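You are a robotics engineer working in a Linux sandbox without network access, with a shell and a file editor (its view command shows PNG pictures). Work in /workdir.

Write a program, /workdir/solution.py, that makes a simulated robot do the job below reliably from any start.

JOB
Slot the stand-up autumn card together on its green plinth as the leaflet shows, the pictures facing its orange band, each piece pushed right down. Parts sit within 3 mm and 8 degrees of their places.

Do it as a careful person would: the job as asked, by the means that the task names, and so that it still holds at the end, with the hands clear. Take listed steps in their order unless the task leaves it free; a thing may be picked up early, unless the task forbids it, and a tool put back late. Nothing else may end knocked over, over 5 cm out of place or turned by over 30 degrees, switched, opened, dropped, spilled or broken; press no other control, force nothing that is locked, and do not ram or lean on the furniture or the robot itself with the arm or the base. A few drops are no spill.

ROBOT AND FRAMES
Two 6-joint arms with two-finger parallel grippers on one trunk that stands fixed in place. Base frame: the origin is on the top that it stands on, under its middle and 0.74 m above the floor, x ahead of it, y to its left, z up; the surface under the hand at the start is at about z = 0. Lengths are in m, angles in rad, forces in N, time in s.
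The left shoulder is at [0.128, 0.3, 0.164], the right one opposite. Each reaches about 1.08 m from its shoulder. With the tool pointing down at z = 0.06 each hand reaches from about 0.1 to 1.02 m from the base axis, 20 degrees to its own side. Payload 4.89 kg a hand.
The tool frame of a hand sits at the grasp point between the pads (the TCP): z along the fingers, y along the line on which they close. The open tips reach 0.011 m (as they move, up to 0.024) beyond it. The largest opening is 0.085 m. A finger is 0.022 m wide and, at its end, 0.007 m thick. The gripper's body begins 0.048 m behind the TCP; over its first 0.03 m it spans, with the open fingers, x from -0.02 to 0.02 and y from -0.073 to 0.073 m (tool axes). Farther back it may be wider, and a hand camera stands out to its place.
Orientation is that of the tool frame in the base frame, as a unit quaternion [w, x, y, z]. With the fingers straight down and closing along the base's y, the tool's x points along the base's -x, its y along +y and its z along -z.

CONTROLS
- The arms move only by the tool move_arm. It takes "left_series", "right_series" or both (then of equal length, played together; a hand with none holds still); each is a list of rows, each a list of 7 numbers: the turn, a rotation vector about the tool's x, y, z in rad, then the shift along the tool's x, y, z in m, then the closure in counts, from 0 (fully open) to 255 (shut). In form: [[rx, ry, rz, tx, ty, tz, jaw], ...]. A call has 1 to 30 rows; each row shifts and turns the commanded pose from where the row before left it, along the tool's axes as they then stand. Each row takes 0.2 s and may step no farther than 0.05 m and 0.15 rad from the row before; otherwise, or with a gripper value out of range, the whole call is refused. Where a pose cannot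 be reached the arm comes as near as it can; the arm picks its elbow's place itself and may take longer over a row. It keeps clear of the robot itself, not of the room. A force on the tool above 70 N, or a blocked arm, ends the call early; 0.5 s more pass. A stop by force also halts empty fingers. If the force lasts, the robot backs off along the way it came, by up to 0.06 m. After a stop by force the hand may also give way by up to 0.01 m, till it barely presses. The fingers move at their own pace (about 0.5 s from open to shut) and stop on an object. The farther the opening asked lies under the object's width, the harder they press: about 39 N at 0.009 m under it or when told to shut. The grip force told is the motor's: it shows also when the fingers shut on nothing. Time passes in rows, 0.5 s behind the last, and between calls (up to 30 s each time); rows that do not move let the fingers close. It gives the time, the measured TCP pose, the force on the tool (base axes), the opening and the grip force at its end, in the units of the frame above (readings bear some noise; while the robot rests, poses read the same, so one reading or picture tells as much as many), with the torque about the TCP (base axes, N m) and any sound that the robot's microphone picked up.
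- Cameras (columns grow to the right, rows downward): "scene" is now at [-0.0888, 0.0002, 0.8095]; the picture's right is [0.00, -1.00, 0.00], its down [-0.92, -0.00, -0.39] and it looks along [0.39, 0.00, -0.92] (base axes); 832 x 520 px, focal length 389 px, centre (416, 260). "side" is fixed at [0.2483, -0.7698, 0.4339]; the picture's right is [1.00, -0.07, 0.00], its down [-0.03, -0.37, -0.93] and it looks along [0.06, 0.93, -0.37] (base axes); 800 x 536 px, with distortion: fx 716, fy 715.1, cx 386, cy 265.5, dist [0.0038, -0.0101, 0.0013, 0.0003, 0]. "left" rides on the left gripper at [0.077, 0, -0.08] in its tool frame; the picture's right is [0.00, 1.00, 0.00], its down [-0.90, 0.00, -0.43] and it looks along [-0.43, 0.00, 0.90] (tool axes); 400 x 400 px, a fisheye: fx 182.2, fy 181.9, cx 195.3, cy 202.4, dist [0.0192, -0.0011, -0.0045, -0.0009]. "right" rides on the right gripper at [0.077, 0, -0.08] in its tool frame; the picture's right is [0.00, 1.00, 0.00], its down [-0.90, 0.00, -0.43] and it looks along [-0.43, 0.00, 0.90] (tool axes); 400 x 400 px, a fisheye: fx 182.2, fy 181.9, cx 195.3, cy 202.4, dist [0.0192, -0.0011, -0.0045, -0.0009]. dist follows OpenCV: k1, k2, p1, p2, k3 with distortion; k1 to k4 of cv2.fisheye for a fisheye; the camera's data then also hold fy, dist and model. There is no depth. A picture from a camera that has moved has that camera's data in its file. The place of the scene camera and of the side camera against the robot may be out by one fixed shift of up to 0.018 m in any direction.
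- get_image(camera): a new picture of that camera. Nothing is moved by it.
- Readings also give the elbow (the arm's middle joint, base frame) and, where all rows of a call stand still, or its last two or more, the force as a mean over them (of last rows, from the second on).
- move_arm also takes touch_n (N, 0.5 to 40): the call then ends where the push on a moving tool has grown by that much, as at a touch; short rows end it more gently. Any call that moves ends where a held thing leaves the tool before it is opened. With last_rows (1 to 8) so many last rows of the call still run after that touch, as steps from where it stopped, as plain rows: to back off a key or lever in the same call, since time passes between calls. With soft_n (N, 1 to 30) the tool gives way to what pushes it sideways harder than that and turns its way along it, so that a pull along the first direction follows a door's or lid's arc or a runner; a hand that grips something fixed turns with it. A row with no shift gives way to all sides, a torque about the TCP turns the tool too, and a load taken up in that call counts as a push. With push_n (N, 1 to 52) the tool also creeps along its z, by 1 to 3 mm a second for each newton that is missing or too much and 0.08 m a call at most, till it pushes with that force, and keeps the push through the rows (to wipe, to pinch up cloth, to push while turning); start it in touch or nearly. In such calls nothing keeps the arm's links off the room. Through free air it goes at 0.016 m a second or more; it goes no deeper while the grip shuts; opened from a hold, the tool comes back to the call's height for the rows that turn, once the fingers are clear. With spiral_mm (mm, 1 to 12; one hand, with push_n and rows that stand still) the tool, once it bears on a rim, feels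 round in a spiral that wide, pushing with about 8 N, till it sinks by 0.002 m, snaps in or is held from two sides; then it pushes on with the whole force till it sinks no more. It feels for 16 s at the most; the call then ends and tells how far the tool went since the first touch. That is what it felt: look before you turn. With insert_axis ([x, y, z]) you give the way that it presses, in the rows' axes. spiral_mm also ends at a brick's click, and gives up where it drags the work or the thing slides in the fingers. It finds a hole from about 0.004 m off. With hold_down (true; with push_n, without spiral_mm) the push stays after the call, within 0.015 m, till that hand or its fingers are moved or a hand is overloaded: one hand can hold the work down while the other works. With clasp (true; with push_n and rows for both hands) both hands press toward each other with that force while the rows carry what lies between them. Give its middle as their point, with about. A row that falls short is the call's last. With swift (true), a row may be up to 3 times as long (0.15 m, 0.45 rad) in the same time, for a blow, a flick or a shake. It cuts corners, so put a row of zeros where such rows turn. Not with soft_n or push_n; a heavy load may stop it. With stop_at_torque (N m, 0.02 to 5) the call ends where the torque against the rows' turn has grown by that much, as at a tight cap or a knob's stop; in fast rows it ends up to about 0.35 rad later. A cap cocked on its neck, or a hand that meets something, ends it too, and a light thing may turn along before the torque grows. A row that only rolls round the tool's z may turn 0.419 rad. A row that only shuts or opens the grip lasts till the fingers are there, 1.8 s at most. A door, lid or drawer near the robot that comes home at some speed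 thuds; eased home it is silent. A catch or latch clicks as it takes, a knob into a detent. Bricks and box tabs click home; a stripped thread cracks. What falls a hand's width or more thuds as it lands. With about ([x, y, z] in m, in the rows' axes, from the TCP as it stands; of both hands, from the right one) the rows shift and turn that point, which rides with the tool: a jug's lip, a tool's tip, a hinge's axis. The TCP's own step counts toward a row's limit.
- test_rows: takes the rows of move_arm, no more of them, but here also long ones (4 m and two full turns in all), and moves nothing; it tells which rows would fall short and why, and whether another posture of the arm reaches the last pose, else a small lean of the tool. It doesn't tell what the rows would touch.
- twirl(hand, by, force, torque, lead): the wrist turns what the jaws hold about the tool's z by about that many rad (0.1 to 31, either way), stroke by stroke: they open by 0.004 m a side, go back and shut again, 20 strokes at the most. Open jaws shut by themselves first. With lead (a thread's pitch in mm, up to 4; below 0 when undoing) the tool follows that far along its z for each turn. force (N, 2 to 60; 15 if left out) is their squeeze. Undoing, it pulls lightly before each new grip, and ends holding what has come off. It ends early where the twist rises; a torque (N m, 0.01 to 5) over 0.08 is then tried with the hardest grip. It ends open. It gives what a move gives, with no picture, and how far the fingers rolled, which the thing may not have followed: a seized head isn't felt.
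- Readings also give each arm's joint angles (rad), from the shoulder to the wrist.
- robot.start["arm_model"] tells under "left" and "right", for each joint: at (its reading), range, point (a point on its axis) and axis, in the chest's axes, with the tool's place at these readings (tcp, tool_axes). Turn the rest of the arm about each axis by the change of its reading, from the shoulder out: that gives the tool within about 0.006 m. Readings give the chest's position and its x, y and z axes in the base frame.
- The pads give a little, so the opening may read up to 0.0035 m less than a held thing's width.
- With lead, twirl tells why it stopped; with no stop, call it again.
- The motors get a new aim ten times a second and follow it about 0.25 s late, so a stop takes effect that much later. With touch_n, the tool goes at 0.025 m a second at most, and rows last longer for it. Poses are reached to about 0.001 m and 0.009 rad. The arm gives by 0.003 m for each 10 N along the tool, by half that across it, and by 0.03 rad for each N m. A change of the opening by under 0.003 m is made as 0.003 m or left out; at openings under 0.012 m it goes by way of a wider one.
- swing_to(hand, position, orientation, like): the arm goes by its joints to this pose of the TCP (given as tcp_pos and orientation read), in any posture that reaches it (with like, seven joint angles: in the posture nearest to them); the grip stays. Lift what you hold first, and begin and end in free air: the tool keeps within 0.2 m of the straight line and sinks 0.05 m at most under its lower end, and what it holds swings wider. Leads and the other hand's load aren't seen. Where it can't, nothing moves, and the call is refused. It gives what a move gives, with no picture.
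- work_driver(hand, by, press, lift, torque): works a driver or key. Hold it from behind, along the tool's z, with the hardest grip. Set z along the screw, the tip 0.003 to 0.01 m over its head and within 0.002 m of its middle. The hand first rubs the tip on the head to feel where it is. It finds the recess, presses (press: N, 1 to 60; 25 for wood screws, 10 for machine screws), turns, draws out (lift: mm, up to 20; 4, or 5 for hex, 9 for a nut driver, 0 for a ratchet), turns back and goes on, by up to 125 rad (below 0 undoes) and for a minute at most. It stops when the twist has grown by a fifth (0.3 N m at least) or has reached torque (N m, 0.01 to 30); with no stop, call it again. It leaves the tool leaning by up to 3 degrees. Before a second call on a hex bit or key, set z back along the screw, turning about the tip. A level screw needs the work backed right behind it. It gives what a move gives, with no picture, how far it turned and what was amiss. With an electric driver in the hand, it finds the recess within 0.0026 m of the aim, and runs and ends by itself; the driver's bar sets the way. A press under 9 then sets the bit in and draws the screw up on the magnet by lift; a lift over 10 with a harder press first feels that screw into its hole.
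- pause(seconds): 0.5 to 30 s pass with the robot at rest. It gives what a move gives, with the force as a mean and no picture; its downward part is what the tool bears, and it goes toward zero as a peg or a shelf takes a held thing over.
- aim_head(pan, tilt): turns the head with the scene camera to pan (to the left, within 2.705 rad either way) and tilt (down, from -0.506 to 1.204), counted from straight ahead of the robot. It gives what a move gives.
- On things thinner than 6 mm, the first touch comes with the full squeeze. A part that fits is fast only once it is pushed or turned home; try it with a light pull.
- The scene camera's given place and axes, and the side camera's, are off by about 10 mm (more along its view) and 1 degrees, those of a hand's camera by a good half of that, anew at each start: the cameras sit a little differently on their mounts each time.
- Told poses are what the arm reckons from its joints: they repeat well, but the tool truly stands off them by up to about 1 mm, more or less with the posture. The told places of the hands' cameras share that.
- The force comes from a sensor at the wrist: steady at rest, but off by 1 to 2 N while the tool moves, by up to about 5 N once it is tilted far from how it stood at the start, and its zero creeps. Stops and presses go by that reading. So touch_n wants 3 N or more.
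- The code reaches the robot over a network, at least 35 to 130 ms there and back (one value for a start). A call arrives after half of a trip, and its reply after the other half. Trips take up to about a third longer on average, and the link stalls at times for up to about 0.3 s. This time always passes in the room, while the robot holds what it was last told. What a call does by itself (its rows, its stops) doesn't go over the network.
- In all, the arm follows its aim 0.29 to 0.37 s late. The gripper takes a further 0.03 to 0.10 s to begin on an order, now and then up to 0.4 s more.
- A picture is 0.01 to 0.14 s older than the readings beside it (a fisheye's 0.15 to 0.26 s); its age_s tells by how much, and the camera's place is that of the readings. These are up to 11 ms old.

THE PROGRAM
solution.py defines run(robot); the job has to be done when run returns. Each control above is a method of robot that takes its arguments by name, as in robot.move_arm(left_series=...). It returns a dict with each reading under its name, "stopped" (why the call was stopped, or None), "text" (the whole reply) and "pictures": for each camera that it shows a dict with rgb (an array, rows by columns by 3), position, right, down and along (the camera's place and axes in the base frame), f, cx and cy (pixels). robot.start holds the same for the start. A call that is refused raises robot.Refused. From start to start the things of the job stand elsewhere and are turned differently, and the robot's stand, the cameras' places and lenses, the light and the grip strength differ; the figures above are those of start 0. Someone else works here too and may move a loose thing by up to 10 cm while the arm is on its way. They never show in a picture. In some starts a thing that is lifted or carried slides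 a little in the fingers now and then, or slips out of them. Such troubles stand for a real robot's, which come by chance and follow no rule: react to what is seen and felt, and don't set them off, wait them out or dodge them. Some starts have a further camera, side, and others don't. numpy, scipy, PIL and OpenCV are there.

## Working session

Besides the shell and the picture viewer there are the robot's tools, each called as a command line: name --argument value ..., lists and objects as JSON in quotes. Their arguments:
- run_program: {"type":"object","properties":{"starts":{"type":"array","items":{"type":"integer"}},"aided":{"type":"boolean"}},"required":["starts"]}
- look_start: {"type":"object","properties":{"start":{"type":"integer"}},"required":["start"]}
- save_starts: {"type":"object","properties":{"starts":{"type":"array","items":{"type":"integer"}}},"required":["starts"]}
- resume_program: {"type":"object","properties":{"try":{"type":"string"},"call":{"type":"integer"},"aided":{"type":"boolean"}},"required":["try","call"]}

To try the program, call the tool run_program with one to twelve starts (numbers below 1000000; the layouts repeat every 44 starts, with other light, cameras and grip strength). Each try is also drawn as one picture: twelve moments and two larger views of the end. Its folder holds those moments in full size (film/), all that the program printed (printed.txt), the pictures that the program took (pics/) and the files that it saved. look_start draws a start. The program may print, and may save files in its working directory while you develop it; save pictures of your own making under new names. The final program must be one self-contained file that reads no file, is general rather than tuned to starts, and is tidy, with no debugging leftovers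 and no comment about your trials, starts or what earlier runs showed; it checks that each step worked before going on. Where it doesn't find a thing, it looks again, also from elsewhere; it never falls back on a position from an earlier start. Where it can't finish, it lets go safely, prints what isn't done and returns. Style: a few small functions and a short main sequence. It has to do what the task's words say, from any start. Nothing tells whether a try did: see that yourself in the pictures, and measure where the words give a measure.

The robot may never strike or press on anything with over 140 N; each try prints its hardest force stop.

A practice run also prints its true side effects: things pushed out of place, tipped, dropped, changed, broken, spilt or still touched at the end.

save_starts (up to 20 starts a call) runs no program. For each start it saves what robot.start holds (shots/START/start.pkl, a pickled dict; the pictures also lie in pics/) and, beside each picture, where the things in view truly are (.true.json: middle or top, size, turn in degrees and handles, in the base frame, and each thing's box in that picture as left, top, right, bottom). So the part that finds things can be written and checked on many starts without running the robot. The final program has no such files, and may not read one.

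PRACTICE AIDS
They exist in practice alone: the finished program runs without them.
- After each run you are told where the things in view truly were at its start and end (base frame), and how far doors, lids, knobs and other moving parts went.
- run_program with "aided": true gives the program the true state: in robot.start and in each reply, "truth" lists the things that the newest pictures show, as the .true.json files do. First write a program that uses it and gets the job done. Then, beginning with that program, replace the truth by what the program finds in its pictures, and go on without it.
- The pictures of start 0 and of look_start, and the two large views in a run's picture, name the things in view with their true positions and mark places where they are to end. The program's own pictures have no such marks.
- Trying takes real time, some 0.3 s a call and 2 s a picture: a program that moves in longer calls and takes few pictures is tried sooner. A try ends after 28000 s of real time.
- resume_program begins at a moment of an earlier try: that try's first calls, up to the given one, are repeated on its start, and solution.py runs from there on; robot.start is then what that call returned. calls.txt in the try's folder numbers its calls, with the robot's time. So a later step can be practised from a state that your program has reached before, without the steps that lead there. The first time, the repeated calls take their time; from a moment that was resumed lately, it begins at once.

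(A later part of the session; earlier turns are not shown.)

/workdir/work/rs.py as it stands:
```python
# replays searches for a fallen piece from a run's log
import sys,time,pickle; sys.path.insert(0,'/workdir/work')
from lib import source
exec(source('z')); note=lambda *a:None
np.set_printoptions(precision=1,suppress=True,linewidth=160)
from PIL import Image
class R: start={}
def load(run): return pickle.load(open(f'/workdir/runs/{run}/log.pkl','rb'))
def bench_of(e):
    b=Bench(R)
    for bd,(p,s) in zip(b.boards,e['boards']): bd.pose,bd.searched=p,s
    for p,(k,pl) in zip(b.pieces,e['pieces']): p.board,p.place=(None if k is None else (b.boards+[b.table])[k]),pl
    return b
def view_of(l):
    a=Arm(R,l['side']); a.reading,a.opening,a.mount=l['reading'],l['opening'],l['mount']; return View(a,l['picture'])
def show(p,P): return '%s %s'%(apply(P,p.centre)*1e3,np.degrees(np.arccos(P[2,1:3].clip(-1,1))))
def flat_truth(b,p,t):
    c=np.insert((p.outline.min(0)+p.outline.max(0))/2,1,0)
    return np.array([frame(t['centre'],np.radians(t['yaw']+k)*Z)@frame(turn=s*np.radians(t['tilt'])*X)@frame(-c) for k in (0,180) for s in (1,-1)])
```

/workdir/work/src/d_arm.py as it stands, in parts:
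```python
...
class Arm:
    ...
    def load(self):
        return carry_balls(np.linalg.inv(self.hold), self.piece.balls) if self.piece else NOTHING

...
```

```bash
cd /workdir; sed -n 1256,1823p solution.py
```

```text
def depth_of(piece):
    """How far below its top the fingertips take a piece."""
    return min(0.022, 0.47 * piece.height)


def top_grip(piece, flip, lean=0):
    return pointing_down((piece.height - depth_of(piece)) * Z, flip, lean) @ frame(-TIP * Z)


def grip_room(bench, arm, grip, ends, things):
    """Spare room of the arm as it lifts the piece from each of these poses."""
    stances = [Stance(arm.side, moved(end @ grip, up * Z)) for end in ends for up in (0, 0.07, 0.14)]
    return room_for(bench, arm, stances, things)


def overreach(arm, poses):
    """How far the arm has to reach across the robot's middle."""
    return max(0, *(pose[1, 3] * MIRROR[arm.side][1] for pose in poses))


def best_grip(bench, piece, ends):
    """The easiest way to hold the piece by its top at all these poses: spare room, arm, and tool pose on the piece."""
    things, best = bench.standing(but=piece), (-np.inf, None, None)
    ways = itertools.product(LEANS, [arm for arm in bench.arms.values() if arm.calibrated], (0, np.pi))
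    for lean, arm, flip in sorted(ways, key=lambda way: abs(way[0]) + 2 * overreach(way[1], ends)):
        room = grip_room(bench, arm, top_grip(piece, flip, lean), ends, things)
        if room > best[0] + 0.0005:
            best = (room, arm, top_grip(piece, flip, lean))
        if room >= ROOMY:
            break
    return best


def pair_up(bench):
    """Lets like pieces swap their goals where that leaves the hands more room."""
    for a, b in itertools.combinations([piece for piece in bench.pieces if piece.board in bench.holders], 2):
        if a.name == b.name:
            straight, crossed = (min(best_grip(bench, piece, [piece.pose, bench.plinth.pose @ other.goal])[0]
                                     for piece, other in zip((a, b), order)) for order in ((a, b), (b, a)))
            if crossed > straight + 0.001:
                a.board, a.place, b.board, b.place = b.board, b.place, a.board, a.place


def tightest_step(bench, shift):
    """The least room that the hands would have for the remaining pieces with the plinth shifted."""
    trial, rooms = copy.copy(bench), [ROOMY]
    trial.boards, trial.pieces = copy.deepcopy((bench.boards, bench.pieces))
    trial.plinth.pose = moved(trial.plinth.pose, shift)
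    pair_up(trial)
    for piece in trial.pieces:
        if not piece.fitted:
            start = [piece.pose] if piece.board in trial.holders else []
            rooms.append(best_grip(trial, piece, start + [trial.plinth.pose @ piece.goal])[0])
            piece.board, piece.place = trial.plinth, piece.goal
    return min(rooms)


def free_groove(bench, arm, piece, hold):
    """A holder and a free place in it where the arm can stand the piece so that it can be fitted from there."""
    things, goal = bench.standing(but=piece), bench.plinth.pose @ piece.goal
    places = [(holder, place) for holder in bench.holders for turn in (0, np.pi)
              for place in groove_places(holder, piece, turn, 0.015, 0.01)]
    for holder, place in sorted(places, key=lambda spot: distance(spot[0].pose @ spot[1] @ hold, arm.pose)):
        pose = holder.pose @ place
        if (gap(carry_balls(pose, piece.balls), things) > 0.008 and grip_room(bench, arm, hold, [pose], things) > 0.002
                and best_grip(bench, piece, [pose, goal])[0] > 0):
            return holder, place
    return None


def pinches(piece):
    """Ways to take a lying piece by its edges, as (width, tool pose on the piece)."""
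    xs = piece.rim[np.abs(piece.rim[:, 2] - 0.64 * piece.height) < 0.011, 0]
    spots = [(((xs.min() + xs.max()) / 2, 0, 0.64 * piece.height), X, np.ptp(xs))]
    if piece.name == "banner":
        spots = [((x, 0, piece.height / 2), Z, piece.height) for x in (-0.055, 0.055)]
    if piece.name == "backdrop":
        spots = [((x, 0, piece.height - WIDE / 2), Z, WIDE) for x in (-0.067, 0.067)]
    for (at, across, width), side, flip in itertools.product(spots, (Y, -Y), (1, -1)):
        yield width, axes_frame(at, np.cross(flip * across, side), side) @ frame((THICK / 2 - tip_reach(width)) * Z)


def onward_grips(bench, arm, piece):
    """The grips with which the arm can stand the piece at its place or in a groove, the most upright first."""
    things, goal = bench.standing(but=piece), bench.plinth.pose @ piece.goal
    for lean, flip in itertools.product(LEANS, (0, np.pi)):
        grip = top_grip(piece, flip, lean)
        if grip_room(bench, arm, grip, [goal], things) > 0 or free_groove(bench, arm, piece, grip):
            yield grip


def givers(bench, piece):
    """The arms whose partner could take the piece over and go on with it."""
    return [arm for arm in bench.arms.values() if any(True for _ in onward_grips(bench, bench.other(arm), piece))]


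def hand_room(bench, tool, opening, things):
    """Spare room of a hand whose fingertips may touch the ground, up to 10 mm."""
    hand = carry_balls(tool @ frame(-0.002 * Z), hand_balls(opening))
    return min(gap(hand, things), bench.clearance(hand), 0.01)


def arm_room(bench, arm, tool, opening, things):
    """Spare room of the arm on its way to and from a pose at the ground."""
    stances = [Stance(arm.side, tool @ frame(-back * Z), opening) for back in (0.03, 0.08, 0.13)]
    lowest = Stance(arm.side, tool @ frame(0.008 * Z), opening, floor=-np.inf)
    return min(room_for(bench, arm, stances, things), lowest.leeway(bench, NOTHING))


def best_pinch(bench, arms, piece, pose):
    """The roomiest way to pinch the piece at this pose: spare room, arm, width, and tool pose on the piece."""
    things, best = bench.standing(but=piece), (-np.inf, None, None, None)
    for width, grip in pinches(piece):
        tool = pose @ grip
        room = hand_room(bench, tool, width + SPARE, things)
        if tool[2, 2] < -0.7 and room > best[0]:
            for arm in arms:
                spare = min(room, arm_room(bench, arm, tool, width + SPARE, things)) - 0.005 * overreach(arm, [tool])
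                best = max(best, (spare, arm, width, grip), key=FIRST)
    return best


def meeting(bench, giver):
    """Where in the air the pinched piece can be passed on: its pose there and the other hand's grip."""
    taker, inward, things = bench.other(giver), MIRROR[giver.side][1] * Y, bench.standing()
    pinching = carry_balls(giver.hold, hand_balls(giver.opening + SQUEEZE))
    for grip in onward_grips(bench, taker, giver.piece):
        for slope, yaw in itertools.product((0.9, 0.7, 1.1), (0, 0.4, -0.4)):
            up, ahead = np.cos(slope) * Z + np.sin(slope) * inward, np.cos(slope) * inward - np.sin(slope) * Z
            along = np.cross(ahead, up) * np.sign(giver.hold[1, 2])
            pose = frame((0.32, 0, 0.24), yaw * Z) @ axes_frame(0 * X, along, up)
            stances = [Stance(arm.side, pose @ hold @ frame(-back * Z), WIDE)
                       for arm, hold in ((giver, giver.hold), (taker, grip)) for back in (0, 0.08)]
            if (min(stance.leeway(bench, things) for stance in stances) > 0.01
                    and gap(pinching, carry_balls(grip, hand_balls(AJAR))) > -0.005):
                return pose, grip
    raise Trouble(f"the {giver.piece.name} cannot be passed to the {taker.side} hand")


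def best_press(bench, points, things):
    """The easiest way to run the shut fingertips over these points: spare room, arm, and tool pose at the first."""
    arms, best = sorted(bench.arms.values(), key=lambda arm: overreach(arm, [frame(points[0])])), (-np.inf, None, None)
    for lean, arm, yaw in itertools.product((0, 0.2, 0.35), arms, np.arange(8) * np.pi / 4):
        poses = [pointing_down(point, yaw, lean) @ frame(-TIP * Z) for point in points]
        room = min(min(gap(carry_balls(pose, hand_balls(SHUT)), things), arm_room(bench, arm, pose, SHUT, things))
                   for pose in poses)
        if room > best[0] + 0.0005:
            best = (room, arm, poses[0])
        if room >= ROOMY:
            break
    return best


def best_drag(bench, arms, piece):
    """How to drag a loose piece to where it can be pinched: the arm, its pose on the piece, and the shift."""
    things, centre, drags = bench.standing(but=piece), apply(piece.pose, piece.centre), []
    start = gap(carry_balls(piece.pose, piece.balls), things)
    for length, bearing in itertools.product((0.03, 0.055, 0.08), np.arange(16) * np.pi / 8):
        way = np.array([np.cos(bearing), np.sin(bearing), 0])
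        shifts = np.outer(np.linspace(0, length, 5), way)
        path = settled(bench, piece, np.array([moved(laid_flat(piece, piece.pose, way), shift) for shift in shifts]))
        free = min(gap(carry_balls(moved(piece.pose, shift), piece.balls), things) for shift in shifts) - min(start, 0)
        if free > -0.003 and path[:, 2, 3].max() < path[0, 2, 3] + 0.003:
            room, arm, pose = best_press(bench, centre + shifts[::2], things)
            merit = 3 * min(room, 0) + max(best_pinch(bench, arms, piece, path[-1])[0], -0.03) - 0.02 * length
            merit += 0.1 * min(gap(carry_balls(path[-1], piece.balls), things), 0.06)
            if room > -0.012 and centre[0] + shifts[-1, 0] < bench.far_side:
                drags.append((merit, arm, pose, shifts[-1]))
    if not drags:
        raise Trouble(f"the {piece.name} lies hemmed in")
    return max(drags, key=FIRST)[1:]


# ---------------------------------------------------------------- handling the pieces

def holds(arm):
    return arm.read("gripper_force") > 3 and 0.001 < arm.read("grip_width") - arm.opening < SQUEEZE + 0.005


def check_hold(arm):
    if not holds(arm):
        raise Trouble(f"the {arm.piece.name} is not in the {arm.side} hand")


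def flattened(grip):
    """The tool's pose on a piece once the fingers have pressed it flat between them."""
    z = unit(grip[:3, 2] * [1, 0, 1])
    return axes_frame(grip[:3, 3] * [1, 0, 1], np.cross(np.sign(grip[1, 1]) * Y, z), z)


def rise(arm, by):
    arm.go(moved(arm.pose, by * Z), 0.02)


def take(bench, arm, piece, grip):
    """Takes a standing piece by its top and lifts it."""
    arm.opening = AJAR
    poses = [moved(piece.pose @ frame(y * Y) @ grip, z * Z) for z in (0.07, 0.1, 0.14) for y in (-0.05, 0.05, 0)]
    view = visit(bench, arm, next((pose for pose in poses if is_free(bench, arm, pose)), poses[-1]))
    board_in(bench, view, piece.board)
    if match([Sight(bench, view, piece)], piece, piece.pose[None])[0] < 4:
        look_again(bench, piece)
    pose = piece.pose
    travel(bench, arm, pose @ frame((depth_of(piece) + 0.012) * Z) @ grip, pose @ grip)
    piece.leave()
    if arm.feel(pose @ grip, stride=0.004):
        raise Trouble(f"the fingers met something on their way to the {piece.name}")
    arm.grip(SHUT)
    if not holds(arm):
        raise Trouble(f"the fingers missed the {piece.name}")
    arm.piece, arm.hold = piece, flattened(np.linalg.inv(pose) @ arm.pose)
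    rise(arm, 0.04)
    check_hold(arm)


def hover(bench, arm, board, place, entry):
    """Brings the held piece over its place, and looks where the board now is."""
    for _ in range(3):
        before = board.pose
        goal = before @ place @ arm.hold
        view = visit(bench, arm, moved(goal, (entry + 0.03 - place[2, 3]) * Z), goal)
        check_hold(arm)
        if distance(before, board_in(bench, view, board)) < 0.008:
            break
    return view


def set_over(arm, goal, height):
    for _ in range(2):
        arm.go(moved(goal @ arm.hold, height * Z), 0.01)


def lower(arm, goal, height=-0.006, force=6):
    """Lowers the held piece toward this height over the goal till it touches. Returns the height reached."""
    arm.feel(moved(goal @ arm.hold, height * Z), force)
    check_hold(arm)
    return arm.pose[2, 3] - (goal @ arm.hold)[2, 3]


def rub(arm, goal, height, axis=1):
    """Rubs the held piece to and fro on what stopped it at this height, so that it finds its slot."""
    pressed = moved(goal @ arm.hold, (height - 0.0025) * Z)
    arm.play([moved(pressed, goal[:3, axis] * 0.002 * np.sin(turn)) for turn in np.linspace(0, 2 * np.pi, 17)])


def sag(arm, spot, height):
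    """How far the held piece has slid down in the fingers, felt by setting its foot on a spot of known height."""
    set_over(arm, spot, height + 0.012)
    slid = lower(arm, spot, height - 0.006, 4) - height
    rise(arm, 0.02)
    return slid


def slot_in(bench, arm, board, place):
    """Pushes the held piece right down into a slot or groove. Returns whether it went in."""
    lead = board.top - place[2, 3]
    for shift in (0, 0, 0.002, -0.002):
        hover(bench, arm, board, place, board.top)
        goal = board.pose @ place @ frame(shift * X)
        set_over(arm, goal, lead + 0.012)
        first = last = lower(arm, goal)
        if first > 0.0015:
            rub(arm, goal, first)
            last = lower(arm, goal, force=10)
        if abs(last) < 0.0015 or first - last > lead - 0.0015:
            return True
        rise(arm, lead + 0.012)
        arm.hold = moved(arm.hold, sag(arm, goal @ frame(0.006 * Y), lead) * Z)
    return False


def work_down(arm, goal, height, enough):
    """Lowers the held piece toward a height over the goal, rubbing where it sticks. Returns whether it got there."""
    reached = lower(arm, goal, height, 8)
    for axis in (0, 1, 0, 1):
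        if reached > enough:
            rub(arm, goal, reached, axis)
            reached = lower(arm, goal, height, 12)
    return reached <= enough


def cross_lap(bench, arm, piece):
    """Slides the held piece down into the slots of those that it crosses. Returns whether it went home."""
    plinth, backdrop = bench.plinth, next(piece for piece in bench.pieces if piece.name == "backdrop")
    lead, meet = piece.entry - piece.goal[2, 3], piece.entry
    if piece.name == "tree":
        meet = 0.064
        hover(bench, arm, plinth, piece.goal, piece.entry)
        if abs(sag(arm, plinth.pose @ moved(piece.goal, 0.01 * Y - piece.goal[0, 3] / 8 * X), lead)) > 0.002:
            return False
    view = hover(bench, arm, plinth, piece.goal, piece.entry)
    lean = locate(bench, backdrop, [(view, plinth.pose)], 0)[1]
    goal, aim = plinth.pose @ piece.goal, plinth.pose @ moved(piece.goal, -lean * (meet - 0.009) * Y)
    caught = meet - piece.goal[2, 3] - 0.008
    set_over(arm, aim, lead + 0.012)
    if work_down(arm, aim, caught, caught + 0.002):
        arm.feel(moved(goal @ arm.hold, (caught - 0.002) * Z), 10, 0.001)
        if work_down(arm, goal, -0.006, 0.009):
            return True
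    arm.go(moved(goal @ arm.hold, (lead + 0.02) * Z), 0.004)
    return False


def fit_in(bench, arm, piece):
    """Puts the held piece into its place on the plinth. Returns whether it went in."""
    if grip_room(bench, arm, arm.hold, [bench.plinth.pose @ piece.goal], bench.standing()) < TIGHT - 0.003:
        return False
    return slot_in(bench, arm, bench.plinth, piece.goal) if piece.goal[2, 3] == SEAT else cross_lap(bench, arm, piece)


def release(arm, board, place):
    piece = arm.piece
    arm.piece, piece.board, piece.place = None, board, place
    arm.grip(AJAR)
    rise(arm, depth_of(piece) + 0.015)


def stow(bench, arm):
    """Stands the held piece in a groove, if one is free, and looks where it is, so that it can be taken anew."""
    piece, spot = arm.piece, free_groove(bench, arm, arm.piece, arm.hold)
    if spot and slot_in(bench, arm, *spot):
        release(arm, *spot)
        look_again(bench, piece)


def wedge(bench, arm, width):
    """Rocks the hand toward the pinched piece's long end. That end bears on the ground, so the piece seats deeper."""
    piece, start, tip, things = arm.piece, arm.pose, tip_reach(width) * Z, bench.standing()
    axis = -Y * np.sign(apply(np.linalg.inv(arm.hold), piece.centre)[0])

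    def rocked(angle, turn):
        return start @ frame(tip - (0.001 + 0.014 * np.sin(angle)) * Z, turn * axis) @ frame(-tip)

    for angle in (0.45, 0.3):
        end = rocked(angle, angle)
        if min(hand_room(bench, end, width, things), arm_room(bench, arm, end, width, things)) > -0.001:
            poses = np.array([rocked(angle, turn) @ np.linalg.inv(arm.hold) for turn in np.linspace(0, angle, 30)])
            afloat = poses[:, 2, 3] - settled(bench, piece, poses)[:, 2, 3]
            arm.follow([rocked(turn, turn) for turn in np.linspace(0, angle, 12)[1:]])
            arm.hold = np.linalg.inv(poses[max(0, np.sum(afloat > 0) - 1)]) @ end
            break


def straddle(arm, tool):
    """Brings the fingers down round a piece as wide as they open: one against its edge first, then the other."""
    first = 1 if tool[2, 1] > 0 else -1
    tip = first * WIDE / 2 * Y + tip_reach(WIDE) * Z

    def tilted(turn, aside, depth):
        return tool @ frame(tip + [0, first * aside, depth], first * turn * X) @ frame(-tip)

    arm.go(tilted(0.08, 0.004, -0.015), 0.01)
    depth = 0.002
    if arm.feel(tilted(0.08, 0.004, depth + 0.002)):
        depth = (apply(np.linalg.inv(tool) @ arm.pose, tip) - tip)[2] - 0.0015
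    arm.follow([tilted(0.08, aside, depth) for aside in np.linspace(0.004, -0.0015, 6)])
    arm.play([tilted(turn, -0.0015, depth) for turn in np.linspace(0.08, 0, 8)])
    arm.play(line_to(arm.pose, tilted(0, -0.0015, depth + 0.012), 0.002), touch_n=22)
    arm.go(arm.pose @ frame(-0.008 * Z))


def pinch(bench, arm, piece, width, grip):
    """Takes a lying piece by its edges, closing in small steps with the fingertips on the ground, and lifts it."""
    arm.opening, tool = min(width + SPARE, WIDE), piece.pose @ grip
    travel(bench, arm, tool @ frame(-0.04 * Z), tool)
    piece.leave()
    piece.misses += 1
    if width == WIDE:
        straddle(arm, tool)
    arm.feel(arm.pose @ frame((0.008 - between(tool, arm.pose)[1][2]) * Z), 4, 0.003)
    if between(tool, arm.pose)[1][2] < -0.003:
        raise Trouble(f"the fingers met something on their way to the {piece.name}")
    for opening in np.linspace(arm.opening, width - SQUEEZE, 7)[1:]:
        stretch = tip_reach(max(opening, width)) - tip_reach(max(arm.opening, width))
        arm.opening = opening
        arm.play([arm.pose @ frame(-0.8 * stretch * Z)] * 2)
    depth = between(tool, arm.pose)[1][2]
    arm.piece, arm.hold = piece, grip @ frame(depth * Z)
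    check_hold(arm)
    if depth < 0.003:
        wedge(bench, arm, width)
    arm.go(moved(arm.pose, -0.05 * tool[:3, 2]), 0.01)
    check_hold(arm)
    piece.misses = 0


def hand_over(bench, giver):
    """Passes a pinched piece to the other hand, which takes it by its top."""
    piece, taker = giver.piece, bench.other(giver)
    pose, grip = meeting(bench, giver)
    taker.opening, before = AJAR, pose @ grip @ frame(-0.05 * Z)
    travel(bench, giver, pose @ giver.hold)
    go_round(bench, taker, before)
    for hold in (moved(grip, shift * X) for shift in (0, 0.002, -0.002)):
        check_hold(giver)
        if not taker.feel(pose @ hold, stride=0.004):
            taker.grip(SHUT)
        if holds(taker):
            break
        taker.grip(AJAR)
        taker.go(before, 0.02)
    else:
        raise Trouble(f"the {taker.side} hand missed the {piece.name}")
    giver.piece, taker.piece, taker.hold = None, piece, hold
    giver.grip(giver.opening + SQUEEZE + SPARE)
    giver.go(giver.pose @ frame(-0.07 * Z), 0.02)
    go_round(bench, giver, resting_pose(giver.side, BEARINGS[0]))
    stow(bench, taker)


def drag(bench, arm, pose, shift, force):
    """Comes down with shut fingers on what is under this pose, and slides it along."""
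    arm.opening = SHUT
    travel(bench, arm, pose @ frame(-0.05 * Z), pose, moved(pose, shift))
    if arm.feel(pose @ frame(0.02 * Z), stride=0.003):
        arm.play(line_to(arm.pose, moved(arm.pose, shift), 0.002), push_n=force)
    arm.go(arm.pose @ frame(-0.06 * Z), 0.02)
    arm.grip(AJAR)


def slide_plinth(bench):
    """Draws the plinth away from the robot if the hands have no room to work at it. Returns whether it did."""
    plinth, best = bench.plinth, (tightest_step(bench, 0 * X), None)
    if best[0] > TIGHT:
        return False
    for length, way in itertools.product((0.04, 0.08, 0.12), unit(np.array([X, X + Y / 2, X - Y / 2]))):
        shift, there = length * way, moved(plinth.pose, length * way)
        if best[0] < 0.8 * ROOMY and there[0, 3] < 0.39 and not any(
                overlap(plinth, there, holder, holder.pose, 0.01) for holder in bench.holders):
            spots = plinth.pose[:3, 3] + plinth.top * Z + np.outer((0.055, 0.03, 0), way)
            presses = [best_press(bench, [spot, spot + shift], bench.standing()) for spot in spots]
            room, arm, pose = max(presses, key=FIRST)
            best = max(best, (min(room, tightest_step(bench, shift)), arm, pose, shift), key=FIRST)
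    if best[1] is not None:
        drag(bench, *best[1:], 12)
        plinth.pose = moved(plinth.pose, best[-1])
    return best[1] is not None


def set_right(bench, piece):
    """Brings a piece that no grip can carry to its place into a better position, and looks for it anew if need be."""
    room, arm, grip = best_grip(bench, piece, [piece.pose])
    if room > TIGHT and free_groove(bench, arm, piece, grip):
        take(bench, arm, piece, grip)
        stow(bench, arm)
        return
    arms = givers(bench, piece)
    room, arm, width, grip = best_pinch(bench, arms, piece, piece.pose)
    if room > -0.001:
        pinch(bench, arm, piece, width, grip)
    elif piece.board is bench.table:
        arm, pose, shift = best_drag(bench, arms, piece)
        drag(bench, arm, pose, shift, 6)
        piece.place = moved(piece.place, shift)
        piece.leave()
        find_fallen(bench, piece)
    else:
        raise Trouble(f"no hand can bring the {piece.name} to its place")


def advance(bench, piece):
    """Takes the next step that brings the piece toward its place on the plinth."""
    arm = next((arm for arm in bench.arms.values() if arm.piece), None)
    if arm is None:
        pair_up(bench)
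        room, arm, grip = best_grip(bench, piece, [piece.pose, bench.plinth.pose @ piece.goal])
        if room > TIGHT:
            take(bench, arm, piece, grip)
        else:
            set_right(bench, piece)
    elif arm.opening != SHUT:
        hand_over(bench, arm)
    elif arm.piece is piece and fit_in(bench, arm, piece):
        release(arm, bench.plinth, piece.goal)
    else:
        stow(bench, arm)


# ---------------------------------------------------------------- the job

def lift_clear(bench):
    """Notes a piece that has left its hand, and lifts the hands clear of the kit."""
    for arm in bench.arms.values():
        arm.reading = arm.robot.pause(seconds=0.5)
        if arm.piece and not holds(arm):
            arm.piece.lost, arm.piece.slipped = arm.pose @ np.linalg.inv(arm.hold), True
            arm.piece = None
        if not arm.piece:
            arm.grip(max(arm.opening, AJAR))
        for height in (0.3, 0.24, 0.18):
            pose = moved(arm.pose, (height - arm.pose[2, 3]) * Z)
            if height > arm.pose[2, 3] and arm.stance(pose).leeway(bench, NOTHING) > 0:
                arm.go(pose)


def take_stock(bench):
    """Finds the boards and every piece, and checks those that are on the plinth."""
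    lift_clear(bench)
    find_boards(bench)
    for arm in bench.arms.values():
        calibrate(bench, arm, bench.plinth)
    if any(piece.lost is None for piece in bench.missing):
        search_holders(bench)
    for arm, holder in itertools.product(bench.arms.values(), bench.holders):
        calibrate(bench, arm, holder)
    check_card(bench)
    for piece in bench.missing:
        find_fallen(bench, piece)


def assemble(bench):
    """Fits the remaining pieces in the leaflet's order."""
    for _ in range(4):
        if not slide_plinth(bench):
            break
        take_stock(bench)
    for piece in bench.pieces:
        for _ in range(12):
            if not piece.fitted:
                advance(bench, piece)
        if not piece.fitted:
            raise Trouble(f"the {piece.name} did not go into its place")


def unfold(bench):
    """Draws both hands back from the leaflet and brings them to rest."""
    for arm in bench.arms.values():
        rise(arm, 0.38 - arm.pose[2, 3])
        arm.go(moved(arm.pose, min(0, 0.45 - arm.pose[0, 3]) * X))
    for arm in bench.arms.values():
        go_round(bench, arm, resting_pose(arm.side, BEARINGS[0]))


def withdraw(bench):
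    """Sets down what a hand still holds, and brings both hands to rest."""
    for arm in bench.arms.values():
        if arm.piece:
            arm.feel(moved(arm.pose, -arm.pose[2, 3] * Z), stride=0.004)
            arm.piece = None
            arm.grip(arm.opening + AJAR)
    lift_clear(bench)
    for arm in sorted(bench.arms.values(), key=lambda arm: -overreach(arm, [arm.pose])):
        if arm.pose[2, 3] < 0.35:
            travel(bench, arm, resting_pose(arm.side, BEARINGS[0]))


def attempt(robot, step, bench):
    """Runs a step. Returns whether it worked."""
    try:
        step(bench)
    except (Trouble, robot.Refused) as trouble:
        print(trouble)
        return False
    return True


def run(robot):
    bench = Bench(robot)
    attempt(robot, unfold, bench)
    while not bench.overdue:
        if attempt(robot, take_stock, bench):
            if all(piece.fitted for piece in bench.pieces):
                break
            attempt(robot, assemble, bench)
    attempt(robot, withdraw, bench)
    left = [piece.name for piece in bench.pieces if not piece.fitted]
    print(f"Not fitted: {', '.join(left)}." if left else "The card stands on its plinth.")
```

```bash
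cd /workdir; cat runs/042_start339/printed.txt | cut -c1-220 | head -60; wc -l runs/042_start339/calls.txt; ls runs/042_start339/pics | wc -l; ls runs/042_start339/pics | head -50 | tr '\n' ' '
```

```text
the left arm stopped in row 4 (left hand): the held thing left the tool; the commanded pose is now the measured one
the backdrop was not found
the backdrop was not found
the backdrop was not found
the backdrop was not found
the backdrop was not found
the backdrop was not found
the backdrop was not found
the right arm stopped in row 3 (right hand): the held thing left the tool; the commanded pose is now the measured one
the job has taken too long
Not fitted: backdrop, tree, tree, banner.
2255 runs/042_start339/calls.txt
940
000_left.json 000_left.png 000_right.json 000_right.png 000_scene.json 000_scene.png 000_side.json 000_side.png 020_right.json 020_right.png 025_right.json 025_right.png 033_left.json 033_left.png 038_left.json 038_left.png 043_left.json 043_left.png 048_left.json 048_left.png 053_left.json 053_left.png 058_left.json 058_left.png 066_right.json 066_right.png 071_right.json 071_right.png 076_right.json 076_right.png 080_right.json 080_right.png 085_right.json 085_right.png 090_right.json 090_right.png 094_right.json 094_right.png 099_right.json 099_right.png 1005_left.json 1005_left.png 1009_left.json 1009_left.png 1015_left.json 1015_left.png 1019_left.json 1019_left.png 1023_left.json 1023_left.png 
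```

View /workdir/runs/042_start339/film.png

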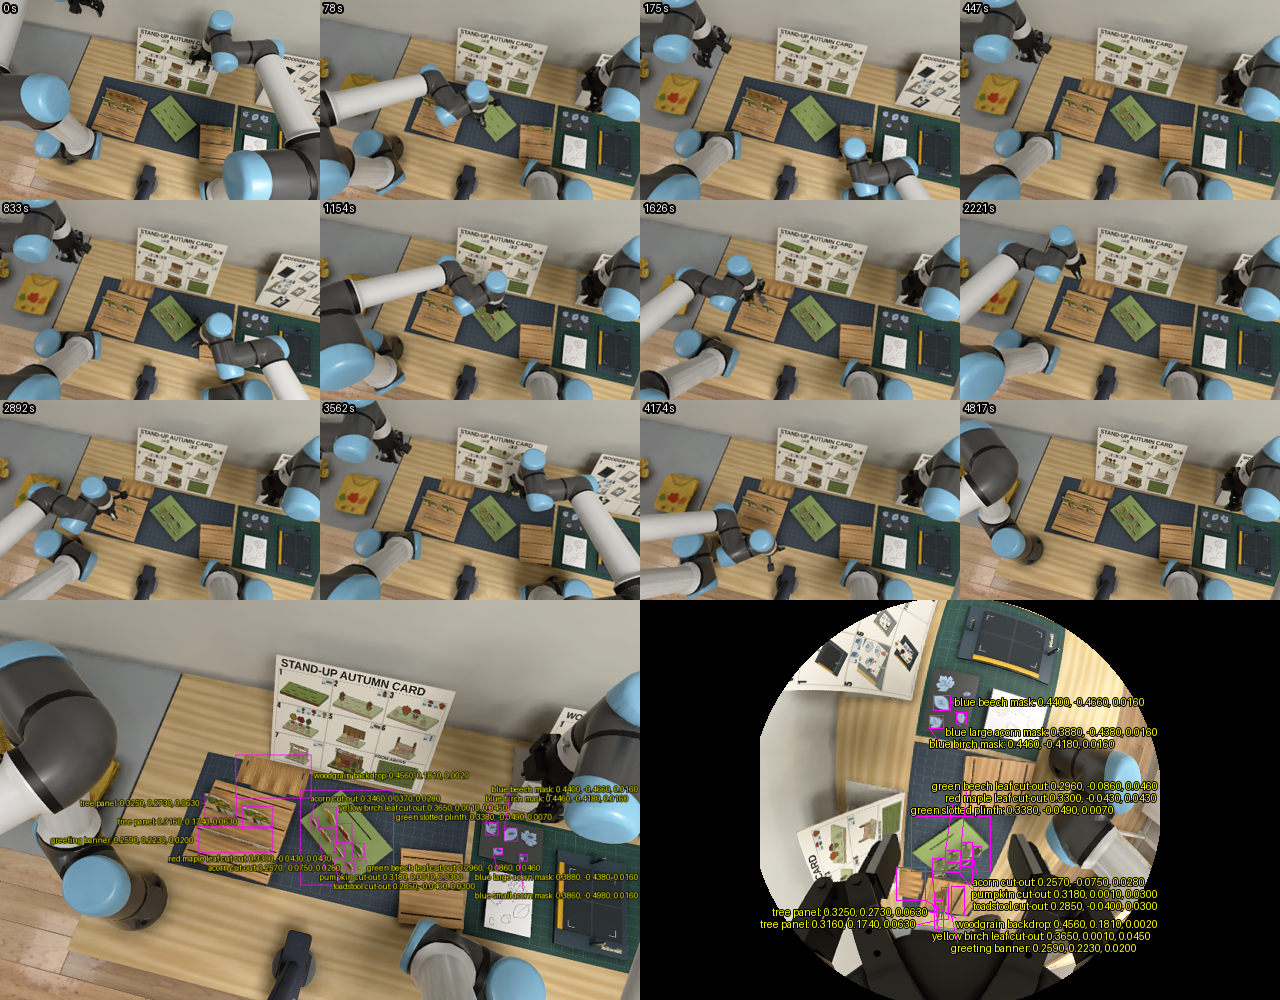

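```bash
cd /workdir; grep -n "left the tool" runs/042_start339/calls.txt | cut -c1-250; sed -n 1,5p runs/042_start339/calls.txt | cut -c1-200; python - <<'E'
import json,glob
for s in range(0,44):
    fs=glob.glob(f'shots/{s}/pics/*scene*.true.json')+glob.glob(f'shots/{s}/*scene*.true.json')
    if not fs: print(s,'none'); continue
    d=json.load(open(fs[0]))
    d=d if isinstance(d,list) else d.get('things',d)
    if s==0: print(json.dumps(d)[:1500])
    out=[]
    for t in d:
        n=t.get('name','')
        if any(k in n for k in('leaflet','holder','plinth','rack','stand')): out.append((n[:14],[round(v,3) for v in (t.get('middle') or t.get('top'))],t.get('turn')))
    print(s,out)
E
```

```text
1 1.2 s move_arm
2 2.9 s move_arm
3 5.0 s move_arm
4 6.4 s move_arm
5 9.1 s move_arm
[{"name": "green slotted plinth", "centre": [0.208, 0.008, 0.007], "size": [0.21, 0.14, 0.014], "yaw": -22.0, "tilt": 0, "foot_top_z": [0.0, 0.014], "box": [359, 219, 452, 317]}, {"name": "yellow birch leaf cut-out", "centre": [0.233, -0.177, 0.046], "size": [0.05, 0.003, 0.082], "yaw": -67.0, "tilt": 0, "foot_top_z": [0.005, 0.087], "box": [483, 241, 503, 260]}, {"name": "red maple leaf cut-out", "centre": [0.223, 0.211, 0.044], "size": [0.057, 0.003, 0.077], "yaw": -71.0, "tilt": 0, "foot_top_z": [0.005, 0.082], "box": [297, 247, 325, 264]}, {"name": "green beech leaf cut-out", "centre": [0.262, -0.247, 0.047], "size": [0.035, 0.003, 0.084], "yaw": -67.0, "tilt": 0, "foot_top_z": [0.005, 0.089], "box": [513, 229, 533, 247]}, {"name": "acorn cut-out", "centre": [0.104, -0.231, 0.029], "size": [0.028, 0.003, 0.048], "yaw": -67.0, "tilt": 0, "foot_top_z": [0.005, 0.053], "box": [514, 307, 528, 316]}, {"name": "acorn cut-out", "centre": [0.198, -0.274, 0.029], "size": [0.028, 0.003, 0.048], "yaw":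 -67.0, "tilt": 0, "foot_top_z": [0.005, 0.053], "box": [529, 264, 543, 274]}, {"name": "pumpkin cut-out", "centre": [0.194, 0.296, 0.031], "size": [0.046, 0.003, 0.053], "yaw": -71.0, "tilt": 0, "foot_top_z": [0.005, 0.058], "box": [277, 265, 284, 273]}, {"name": "toadstool cut-out", "centre": [0.168, -0.204, 0.031], "size": [0.039, 0.003, 0.052], "yaw": -67.0, "tilt": 0, "foot_top_z": [0.005, 0.057], "box": [498, 276, 515, 287]}, {"name": "woodgrain backdrop", "centre": [0.378, 0.313Traceback (most recent call last):
  File "<stdin>", line 11, in <module>
TypeError: 'NoneType' object is not iterable
```

```bash
cd /workdir; for d in runs/042_* ; do echo $d $(tail -1 $d/calls.txt) first $(stat -c %y $d/pics/020_* $d/pics/000_left.png 2>/dev/null | head -1 | cut -c12-19) last $(stat -c %y $d/printed.txt | cut -c12-19) $(ls -t --time-style=+%T -l $d/pics | sed -n 2p | awk '{print $6}') $(ls -tr --time-style=+%T -l $d/pics | sed -n 2p | awk '{print $6}'); done; stat -c '%y %n' work/cand_042.py work/e042.txt; nproc; for d in runs/0[2-4]*; do echo $d $(tail -1 $d/calls.txt | cut -d' ' -f1-3) $(grep -c "was not found" $d/printed.txt) $(tail -1 $d/printed.txt | cut -c1-40); done | awk '$3>900 || $5>0'
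```

```text
runs/042_start330 543 889.2 s move_arm first 00:00:00 last 12:48:07 00:00:00 00:00:00
runs/042_start331 551 909.9 s move_arm first 00:00:00 last 12:48:20 00:00:00 00:00:00
runs/042_start332 389 615.8 s move_arm first 00:00:00 last 12:41:09 00:00:00 00:00:00
runs/042_start333 655 1046.3 s move_arm first 00:00:00 last 12:51:48 00:00:00 00:00:00
runs/042_start334 417 674.5 s move_arm first 00:00:00 last 12:42:33 00:00:00 00:00:00
runs/042_start335 414 711.8 s move_arm first 00:00:00 last 12:43:31 00:00:00 00:00:00
runs/042_start336 391 639.3 s move_arm first 00:00:00 last 12:41:59 00:00:00 00:00:00
runs/042_start337 411 656.1 s move_arm first 00:00:00 last 12:42:01 00:00:00 00:00:00
runs/042_start338 385 631.5 s move_arm first 00:00:00 last 12:41:13 00:00:00 00:00:00
runs/042_start339 2255 4817.3 s move_arm first 00:00:00 last 14:07:55 00:00:00 00:00:00
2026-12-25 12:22:44.567005856 +0000 work/cand_042.py
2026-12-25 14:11:04.321340830 +0000 work/e042.txt
2
runs/025_start17 1357 2407.1 s 0 Not fitted: pumpkin, toadstool, birch, m
runs/025_start9 10877 21812.6 s 11 Not fitted: acorn, acorn, pumpkin, toads
runs/026_start1 806 1472.4 s 0 The card stands on its plinth.
runs/026_start18 758 1509.9 s 1 Not fitted: acorn, acorn, pumpkin, toads
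runs/026_start26 797 1528.0 s 3 Not fitted: pumpkin, toadstool, birch, m
runs/026_start29 790 1517.7 s 2 Not fitted: beech, backdrop, tree, tree,
runs/026_start33 569 924.8 s 0 The card stands on its plinth.
runs/026_start8 717 1217.1 s 0 The card stands on its plinth.
runs/028_start18 644 1085.6 s 0 The card stands on its plinth.
runs/028_start29 638 1136.4 s 0 The card stands on its plinth.
runs/028_start36 961 1735.1 s 0 The card stands on its plinth.
runs/028_start41 931 1822.1 s 0 Not fitted: tree, banner.
runs/032_start41 779 1360.4 s 0 the right arm did not arrive: stopped in
runs/033_start105 642 1007.4 s 0 The card stands on its plinth.
runs/034_start132 1160 2220.5 s 0 Not fitted: tree, tree, banner.
runs/034_start133 1168 2214.9 s 1 Not fitted: backdrop, tree, tree, banner
runs/034_start138 840 1354.3 s 0 The card stands on its plinth.
runs/036_start202 652 1116.3 s 0 The card stands on its plinth.
runs/037_start181 1248 2410.9 s 2 Not fitted: backdrop, tree, tree, banner
runs/037_start187 1371 2418.0 s 0 Not fitted: banner.
runs/042_start331 551 909.9 s 0 The card stands on its plinth.
runs/042_start333 655 1046.3 s 0 The card stands on its plinth.
runs/042_start339 2255 4817.3 s 7 Not fitted: backdrop, tree, tree, banner
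```

```bash
cd /workdir/work; ls -t *.py | head -12; cat lib.py | head -40; echo ----; cat mkset.py; echo ----; cat reg.py; echo; cat t46.py | head -50; sed -n 560,625p ../solution.py; sed -n 156,193p ../solution.py; ls ../runs/042_start339/pics/*.json | sed 's/.*\///' | sort -n | sed -n 50,125p | tr '\n' ' '; sed -n 235,300p ../runs/042_start339/calls.txt | tr '\n' ';'
```

```text
t46.py
cand_042.py
x16.py
x15.py
t45.py
reg.py
mkset.py
t44.py
rs.py
t43.py
x14.py
t42.py
import glob
def source(upto='z'):
    return ''.join(open(f).read() for f in sorted(glob.glob('/workdir/work/src/*.py')) if f.split('/')[-1][0]<=upto)
----
from rs import *
import glob,collections
cases=[]
for f in sorted(glob.glob('/workdir/runs/0*/notes.txt')):
    run=f.split('/')[-2]
    if run<'017' or run in('025_start9',): continue
    F=[l.split() for l in open(f) if ' FOUND ' in l]
    if not F: continue
    try: L=load(run)
    except Exception: continue
    cnt=collections.Counter()
    for w in F:
        t,name=float(w[0]),w[2]; ls=[l for l in L if t-110<l['reading']['clock']<=t+0.06][-9:]
        if len(ls)<9 or ls[0]['piece'] is not None: continue
        b=bench_of(ls[0]); ps=[q for q in b.pieces if q.name==name and q.board is None]
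        if not ps: continue
        known=[apply(q.pose,q.centre) for q in b.pieces if q.name==name and q.board]
        ts=[x for l in ls[:5] for x in l['truth'] or [] if name in x['name'] and x['size'][1]<0.005 and all(norm(k-x['centre'])>0.015 for k in known)]
        if not ts: continue
        x=ts[0]; P=np.array([view_of(l).pose[:3,3] for l in ls[:5]]); near=P.mean(0)
        if np.ptp(norm((P-near)[:,:2]))>0.05 or norm(near[:2]-x['centre'][:2])>0.15: continue
        key=tuple(np.round(np.array(x['centre'])/0.02)); cnt[key]+=1
        if cnt[key]<=(3 if name in('banner','backdrop') else 1): cases.append(dict(run=run,name=name,t=x,near=near,views=[{k:v for k,v in l.items() if k!='truth'} for l in ls],clock=t))
pickle.dump(cases,open('cases.pkl','wb')); print(len(cases),collections.Counter(c['name'] for c in cases))
----
from rs import *
cases=pickle.load(open('cases.pkl','rb')); k,m=map(int,sys.argv[1:3]); only=sys.argv[3:]
for i,c in list(enumerate(cases))[k::m]:
    if only and c['name'] not in only and str(i) not in only: continue
    b=bench_of(c['views'][0]); p=[q for q in b.pieces if q.name==c['name'] and q.board is None][0]; views=[view_of(l) for l in c['views'][:5]]
    T=flat_truth(b,p,c['t']); p.lost=frame(c['near']); ev=Evidence(b,p,views); C=distinct(p,candidates(ev,c['near'],0.15),60)
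    mid=np.insert((p.outline.min(0)+p.outline.max(0))/2,1,0); d=norm(apply(C,mid[None])[:,0]-c['t']['centre']); M=ev.merit(C)
    print('%2d %-13s %-9s tilt%3d err%4.0f merit%4.0f bar%3.0f false%4.0f truth%4.0f %s'%(i,c['run'],c['name'],c['t']['tilt'],d[0]*1e3,M[0],7+0.16*len(p.rim),max([0,*M[d>0.025]]),max(polish(ev.merit,p,P)[0] for P in T[np.argsort(-ev.merit(T))[:2]]),'' if d[0]<0.012 else 'MISS'),flush=True)

import pickle,glob
N='acorn acorn pumpkin toadstool birch maple beech backdrop tree tree banner'.split()
for f in sorted(glob.glob('/workdir/runs/03[467]_*/log.pkl')+glob.glob('/workdir/runs/028_*/log.pkl')):
    L=pickle.load(open(f,'rb')); out=[]
    for k in (4,5,6):
        s=[]
        for l in L:
            if l['pieces'][k][0]==0:
                t=[t['tilt'] for t in l['truth'] or [] if N[k] in t['name'] and 'mask' not in t['name']]
                if t and (not s or s[-1][0]!=t[0]): s.append((t[0],sum(p[0]==0 for p in l['pieces'])))
        if any(a>1 for a,_ in s): out.append(N[k]+' '+' '.join('%d@%d'%x for x in s))
    print(f.split('/')[-2],out)

# ---------------------------------------------------------------- seeing

class View:
    """A picture from a hand's camera, with the pose that the tool had."""

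    def __init__(self, arm, picture):
        self.arm, self.lens, self.tool = arm, picture, frame(arm.read("tcp_pos"))
        self.tool[:3, :3] = np.stack([picture[key] for key in ("right", "down", "along")], 1) @ LENS[:3, :3].T
        self.hand = carry_balls(self.tool, np.vstack([hand_balls(arm.opening), arm.load]))
        self.hand = self.hand[np.linalg.norm(self.hand[:, :3] - self.pose[:3, 3], axis=1) > 0.05]
        self.shade = np.log(picture["rgb"].astype(np.float32) + 25)
        self.slopes = [cv2.Sobel(self.shade, -1, *order, scale=1 / 8) for order in ((1, 0), (0, 1))]

    @property
    def pose(self):
        return self.tool @ LENS @ self.arm.mount

    def pixels(self, points):
        pose, lens = self.pose, self.lens
        local = (points - pose[:3, 3]) @ pose[:3, :3]
        aside = norm(local[..., :2]) + 1e-12
        angle = np.arctan2(aside, local[..., 2])
        scale = angle / aside * np.polyval([*lens["dist"][::-1], 1], angle ** 2)
        return local[..., :2] * scale[..., None] * [lens["f"], lens["fy"]] + [lens["cx"], lens["cy"]]

    def sample(self, pixels, image=None):
        pixels = pixels.astype(np.float32)
        return cv2.remap(self.shade if image is None else image, pixels, None, cv2.INTER_CUBIC,
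                         borderMode=cv2.BORDER_REPLICATE)

    def depths(self, things):
        """For each pixel, how far off the nearest ball of the hand and the things is; 0 outside the lens's circle."""
        height, width = self.shade.shape[:2]
        depths = cv2.circle(np.zeros((height, width), np.float32), (width // 2, height // 2), int(0.48 * height), 9, -1)
        balls = np.vstack([self.hand, things])
        away, pixels = norm(balls[:, :3] - self.pose[:3, 3]), self.pixels(balls[:, :3])
        for k in np.argsort(-away):
            radius = (balls[k, 3] + 0.002) / away[k] * self.lens["f"]
            cv2.circle(depths, np.round(pixels[k]).astype(int), round(radius), float(away[k]), -1)
        return depths

    def sees(self, points, depths):
        """Which of these rows of points are in the picture with nothing before them."""
        nearest = cv2.remap(depths, self.pixels(points).astype(np.float32), None, cv2.INTER_NEAREST)
        return norm(points - self.pose[:3, 3]) < nearest - 0.002


class Sight:
    """A view of the bench as it stands, but for one piece. Poses that are matched in it count from its base."""

    def __init__(self, bench, view, but=None, base=np.eye(4)):
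        self.view, self.base, self.ground, self.depths = view, base, bench.ground, view.depths(bench.standing(but))

    def shows(self, points, margin=0):
        return self.view.sees(points, self.depths) & (points[..., 2] > self.ground(points) + margin)


def look(arm):
    arm.reading = arm.robot.pause(seconds=0.5)
    return View(arm, arm.robot.get_image(camera=arm.side)["pictures"][arm.side])


EDGE, FALL, DARK, LIGHT = range(4)


class Piece:
    """A cut-out; its origin is at its foot. It stands on a board, at a place in that board's frame."""

    def __init__(self, name, goal, turn, entry):
        self.name, self.goal, self.entry = name, frame(goal, turn * Z), entry
        self.outline = OUTLINES[name]
        self.height = self.outline[:, 1].max()
        self.board = self.place = self.lost = None
        self.slipped, self.vain_searches, self.misses = False, 0, 0
        low, high = self.outline.min(0) + 0.004, self.outline.max(0) - 0.004
        xs, zs = (np.linspace(a, b, int((b - a) / 0.012) + 2) for a, b in zip(low, high))
        self.balls = np.array([(x, 0, z, 0.005) for x in xs for z in zs if self.inside(x, z) > -0.003])
        self.face = np.array([(x, 0, z) for x in np.arange(-0.1, 0.1, GRID) for z in np.arange(0, 0.12, GRID)
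                              if self.inside(x, z) > 0.0025])
        self.centre = self.face.mean(0)
        self.tints = TINTS[name], TINTS[name] if name == "tree" else PLAIN
        sides = zip(self.outline, np.roll(self.outline, -1, 0) - self.outline)
        self.rim = np.array([(x, 0, z, *unit(np.insert(side, 1, 0))) for corner, side in sides
                             for count in [round(np.linalg.norm(side) / 0.003)] for k in range(count)
                             for x, z in [corner + side * (k + 0.5) / count]])

    def inside(self, x, z):
        """How far the point lies within the outline."""
        return cv2.pointPolygonTest(self.outline.astype(np.float32) * 1000, (x * 1000, z * 1000), True) / 1000

    @property
    def pose(self):
        return self.board.pose @ self.place

    @property
    def fitted(self):
        return self.place is self.goal

    def leave(self):
        """Notes that the piece is no longer at its place."""
        self.lost, self.board, self.place = self.pose, None, None


351_right.json 355_right.json 362_left.json 368_left.json 371_left.json 375_left.json 380_left.json 385_left.json 389_left.json 393_left.json 397_left.json 401_left.json 405_left.json 409_left.json 413_left.json 418_left.json 423_left.json 427_left.json 431_left.json 435_left.json 440_left.json 444_left.json 449_left.json 453_left.json 458_left.json 463_left.json 467_left.json 471_left.json 478_right.json 483_right.json 488_right.json 492_right.json 496_right.json 500_right.json 504_right.json 508_right.json 512_right.json 519_left.json 523_left.json 527_left.json 531_left.json 534_left.json 538_left.json 543_left.json 547_left.json 551_left.json 563_right.json 567_right.json 573_left.json 579_right.json 583_right.json 587_right.json 591_right.json 599_left.json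 604_left.json 608_left.json 613_left.json 617_left.json 621_left.json 626_left.json 631_left.json 635_left.json 639_left.json 643_left.json 649_left.json 654_left.json 658_left.json 662_left.json 667_left.json 671_left.json 675_left.json 680_left.json 684_left.json 688_left.json 692_left.json 697_left.json 235 364.6 s get_image;236 365.7 s move_arm;237 366.7 s move_arm;238 370.1 s move_arm;239 371.6 s move_arm;240 372.7 s move_arm;241 378.8 s move_arm;242 379.8 s move_arm;243 385.1 s move_arm;244 386.0 s move_arm;245 387.1 s pause;246 387.2 s get_image;247 388.4 s move_arm;248 389.4 s move_arm;249 391.9 s move_arm;250 393.2 s move_arm;251 394.6 s move_arm;252 395.8 s move_arm;253 398.5 s move_arm;254 399.6 s move_arm;255 400.7 s pause;256 400.9 s get_image;257 402.0 s move_arm;258 402.9 s move_arm;259 406.4 s move_arm;260 407.7 s move_arm;261 408.8 s move_arm;262 415.7 s move_arm;263 417.2 s move_arm;264 418.1 s move_arm;265 423.3 s move_arm;266 424.2 s move_arm;267 425.3 s pause;268 425.4 s get_image;269 426.8 s move_arm;270 427.7 s move_arm;271 430.2 s move_arm;272 431.6 s move_arm;273 432.9 s move_arm;274 434.1 s move_arm;275 435.5 s move_arm;276 436.6 s pause;277 438.0 s move_arm;278 439.3 s move_arm;279 440.4 s pause;280 441.6 s move_arm;281 447.2 s move_arm;282 448.1 s move_arm;283 452.1 s move_arm;284 453.0 s move_arm;285 454.1 s pause;286 454.2 s get_image;287 460.1 s move_arm;288 461.2 s pause;289 461.3 s get_image;290 470.0 s move_arm;291 470.9 s move_arm;292 473.6 s move_arm;293 474.6 s move_arm;294 475.7 s pause;295 475.8 s get_image;296 482.9 s move_arm;297 483.9 s move_arm;298 487.8 s move_arm;299 488.8 s move_arm;300 489.9 s pause;
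```

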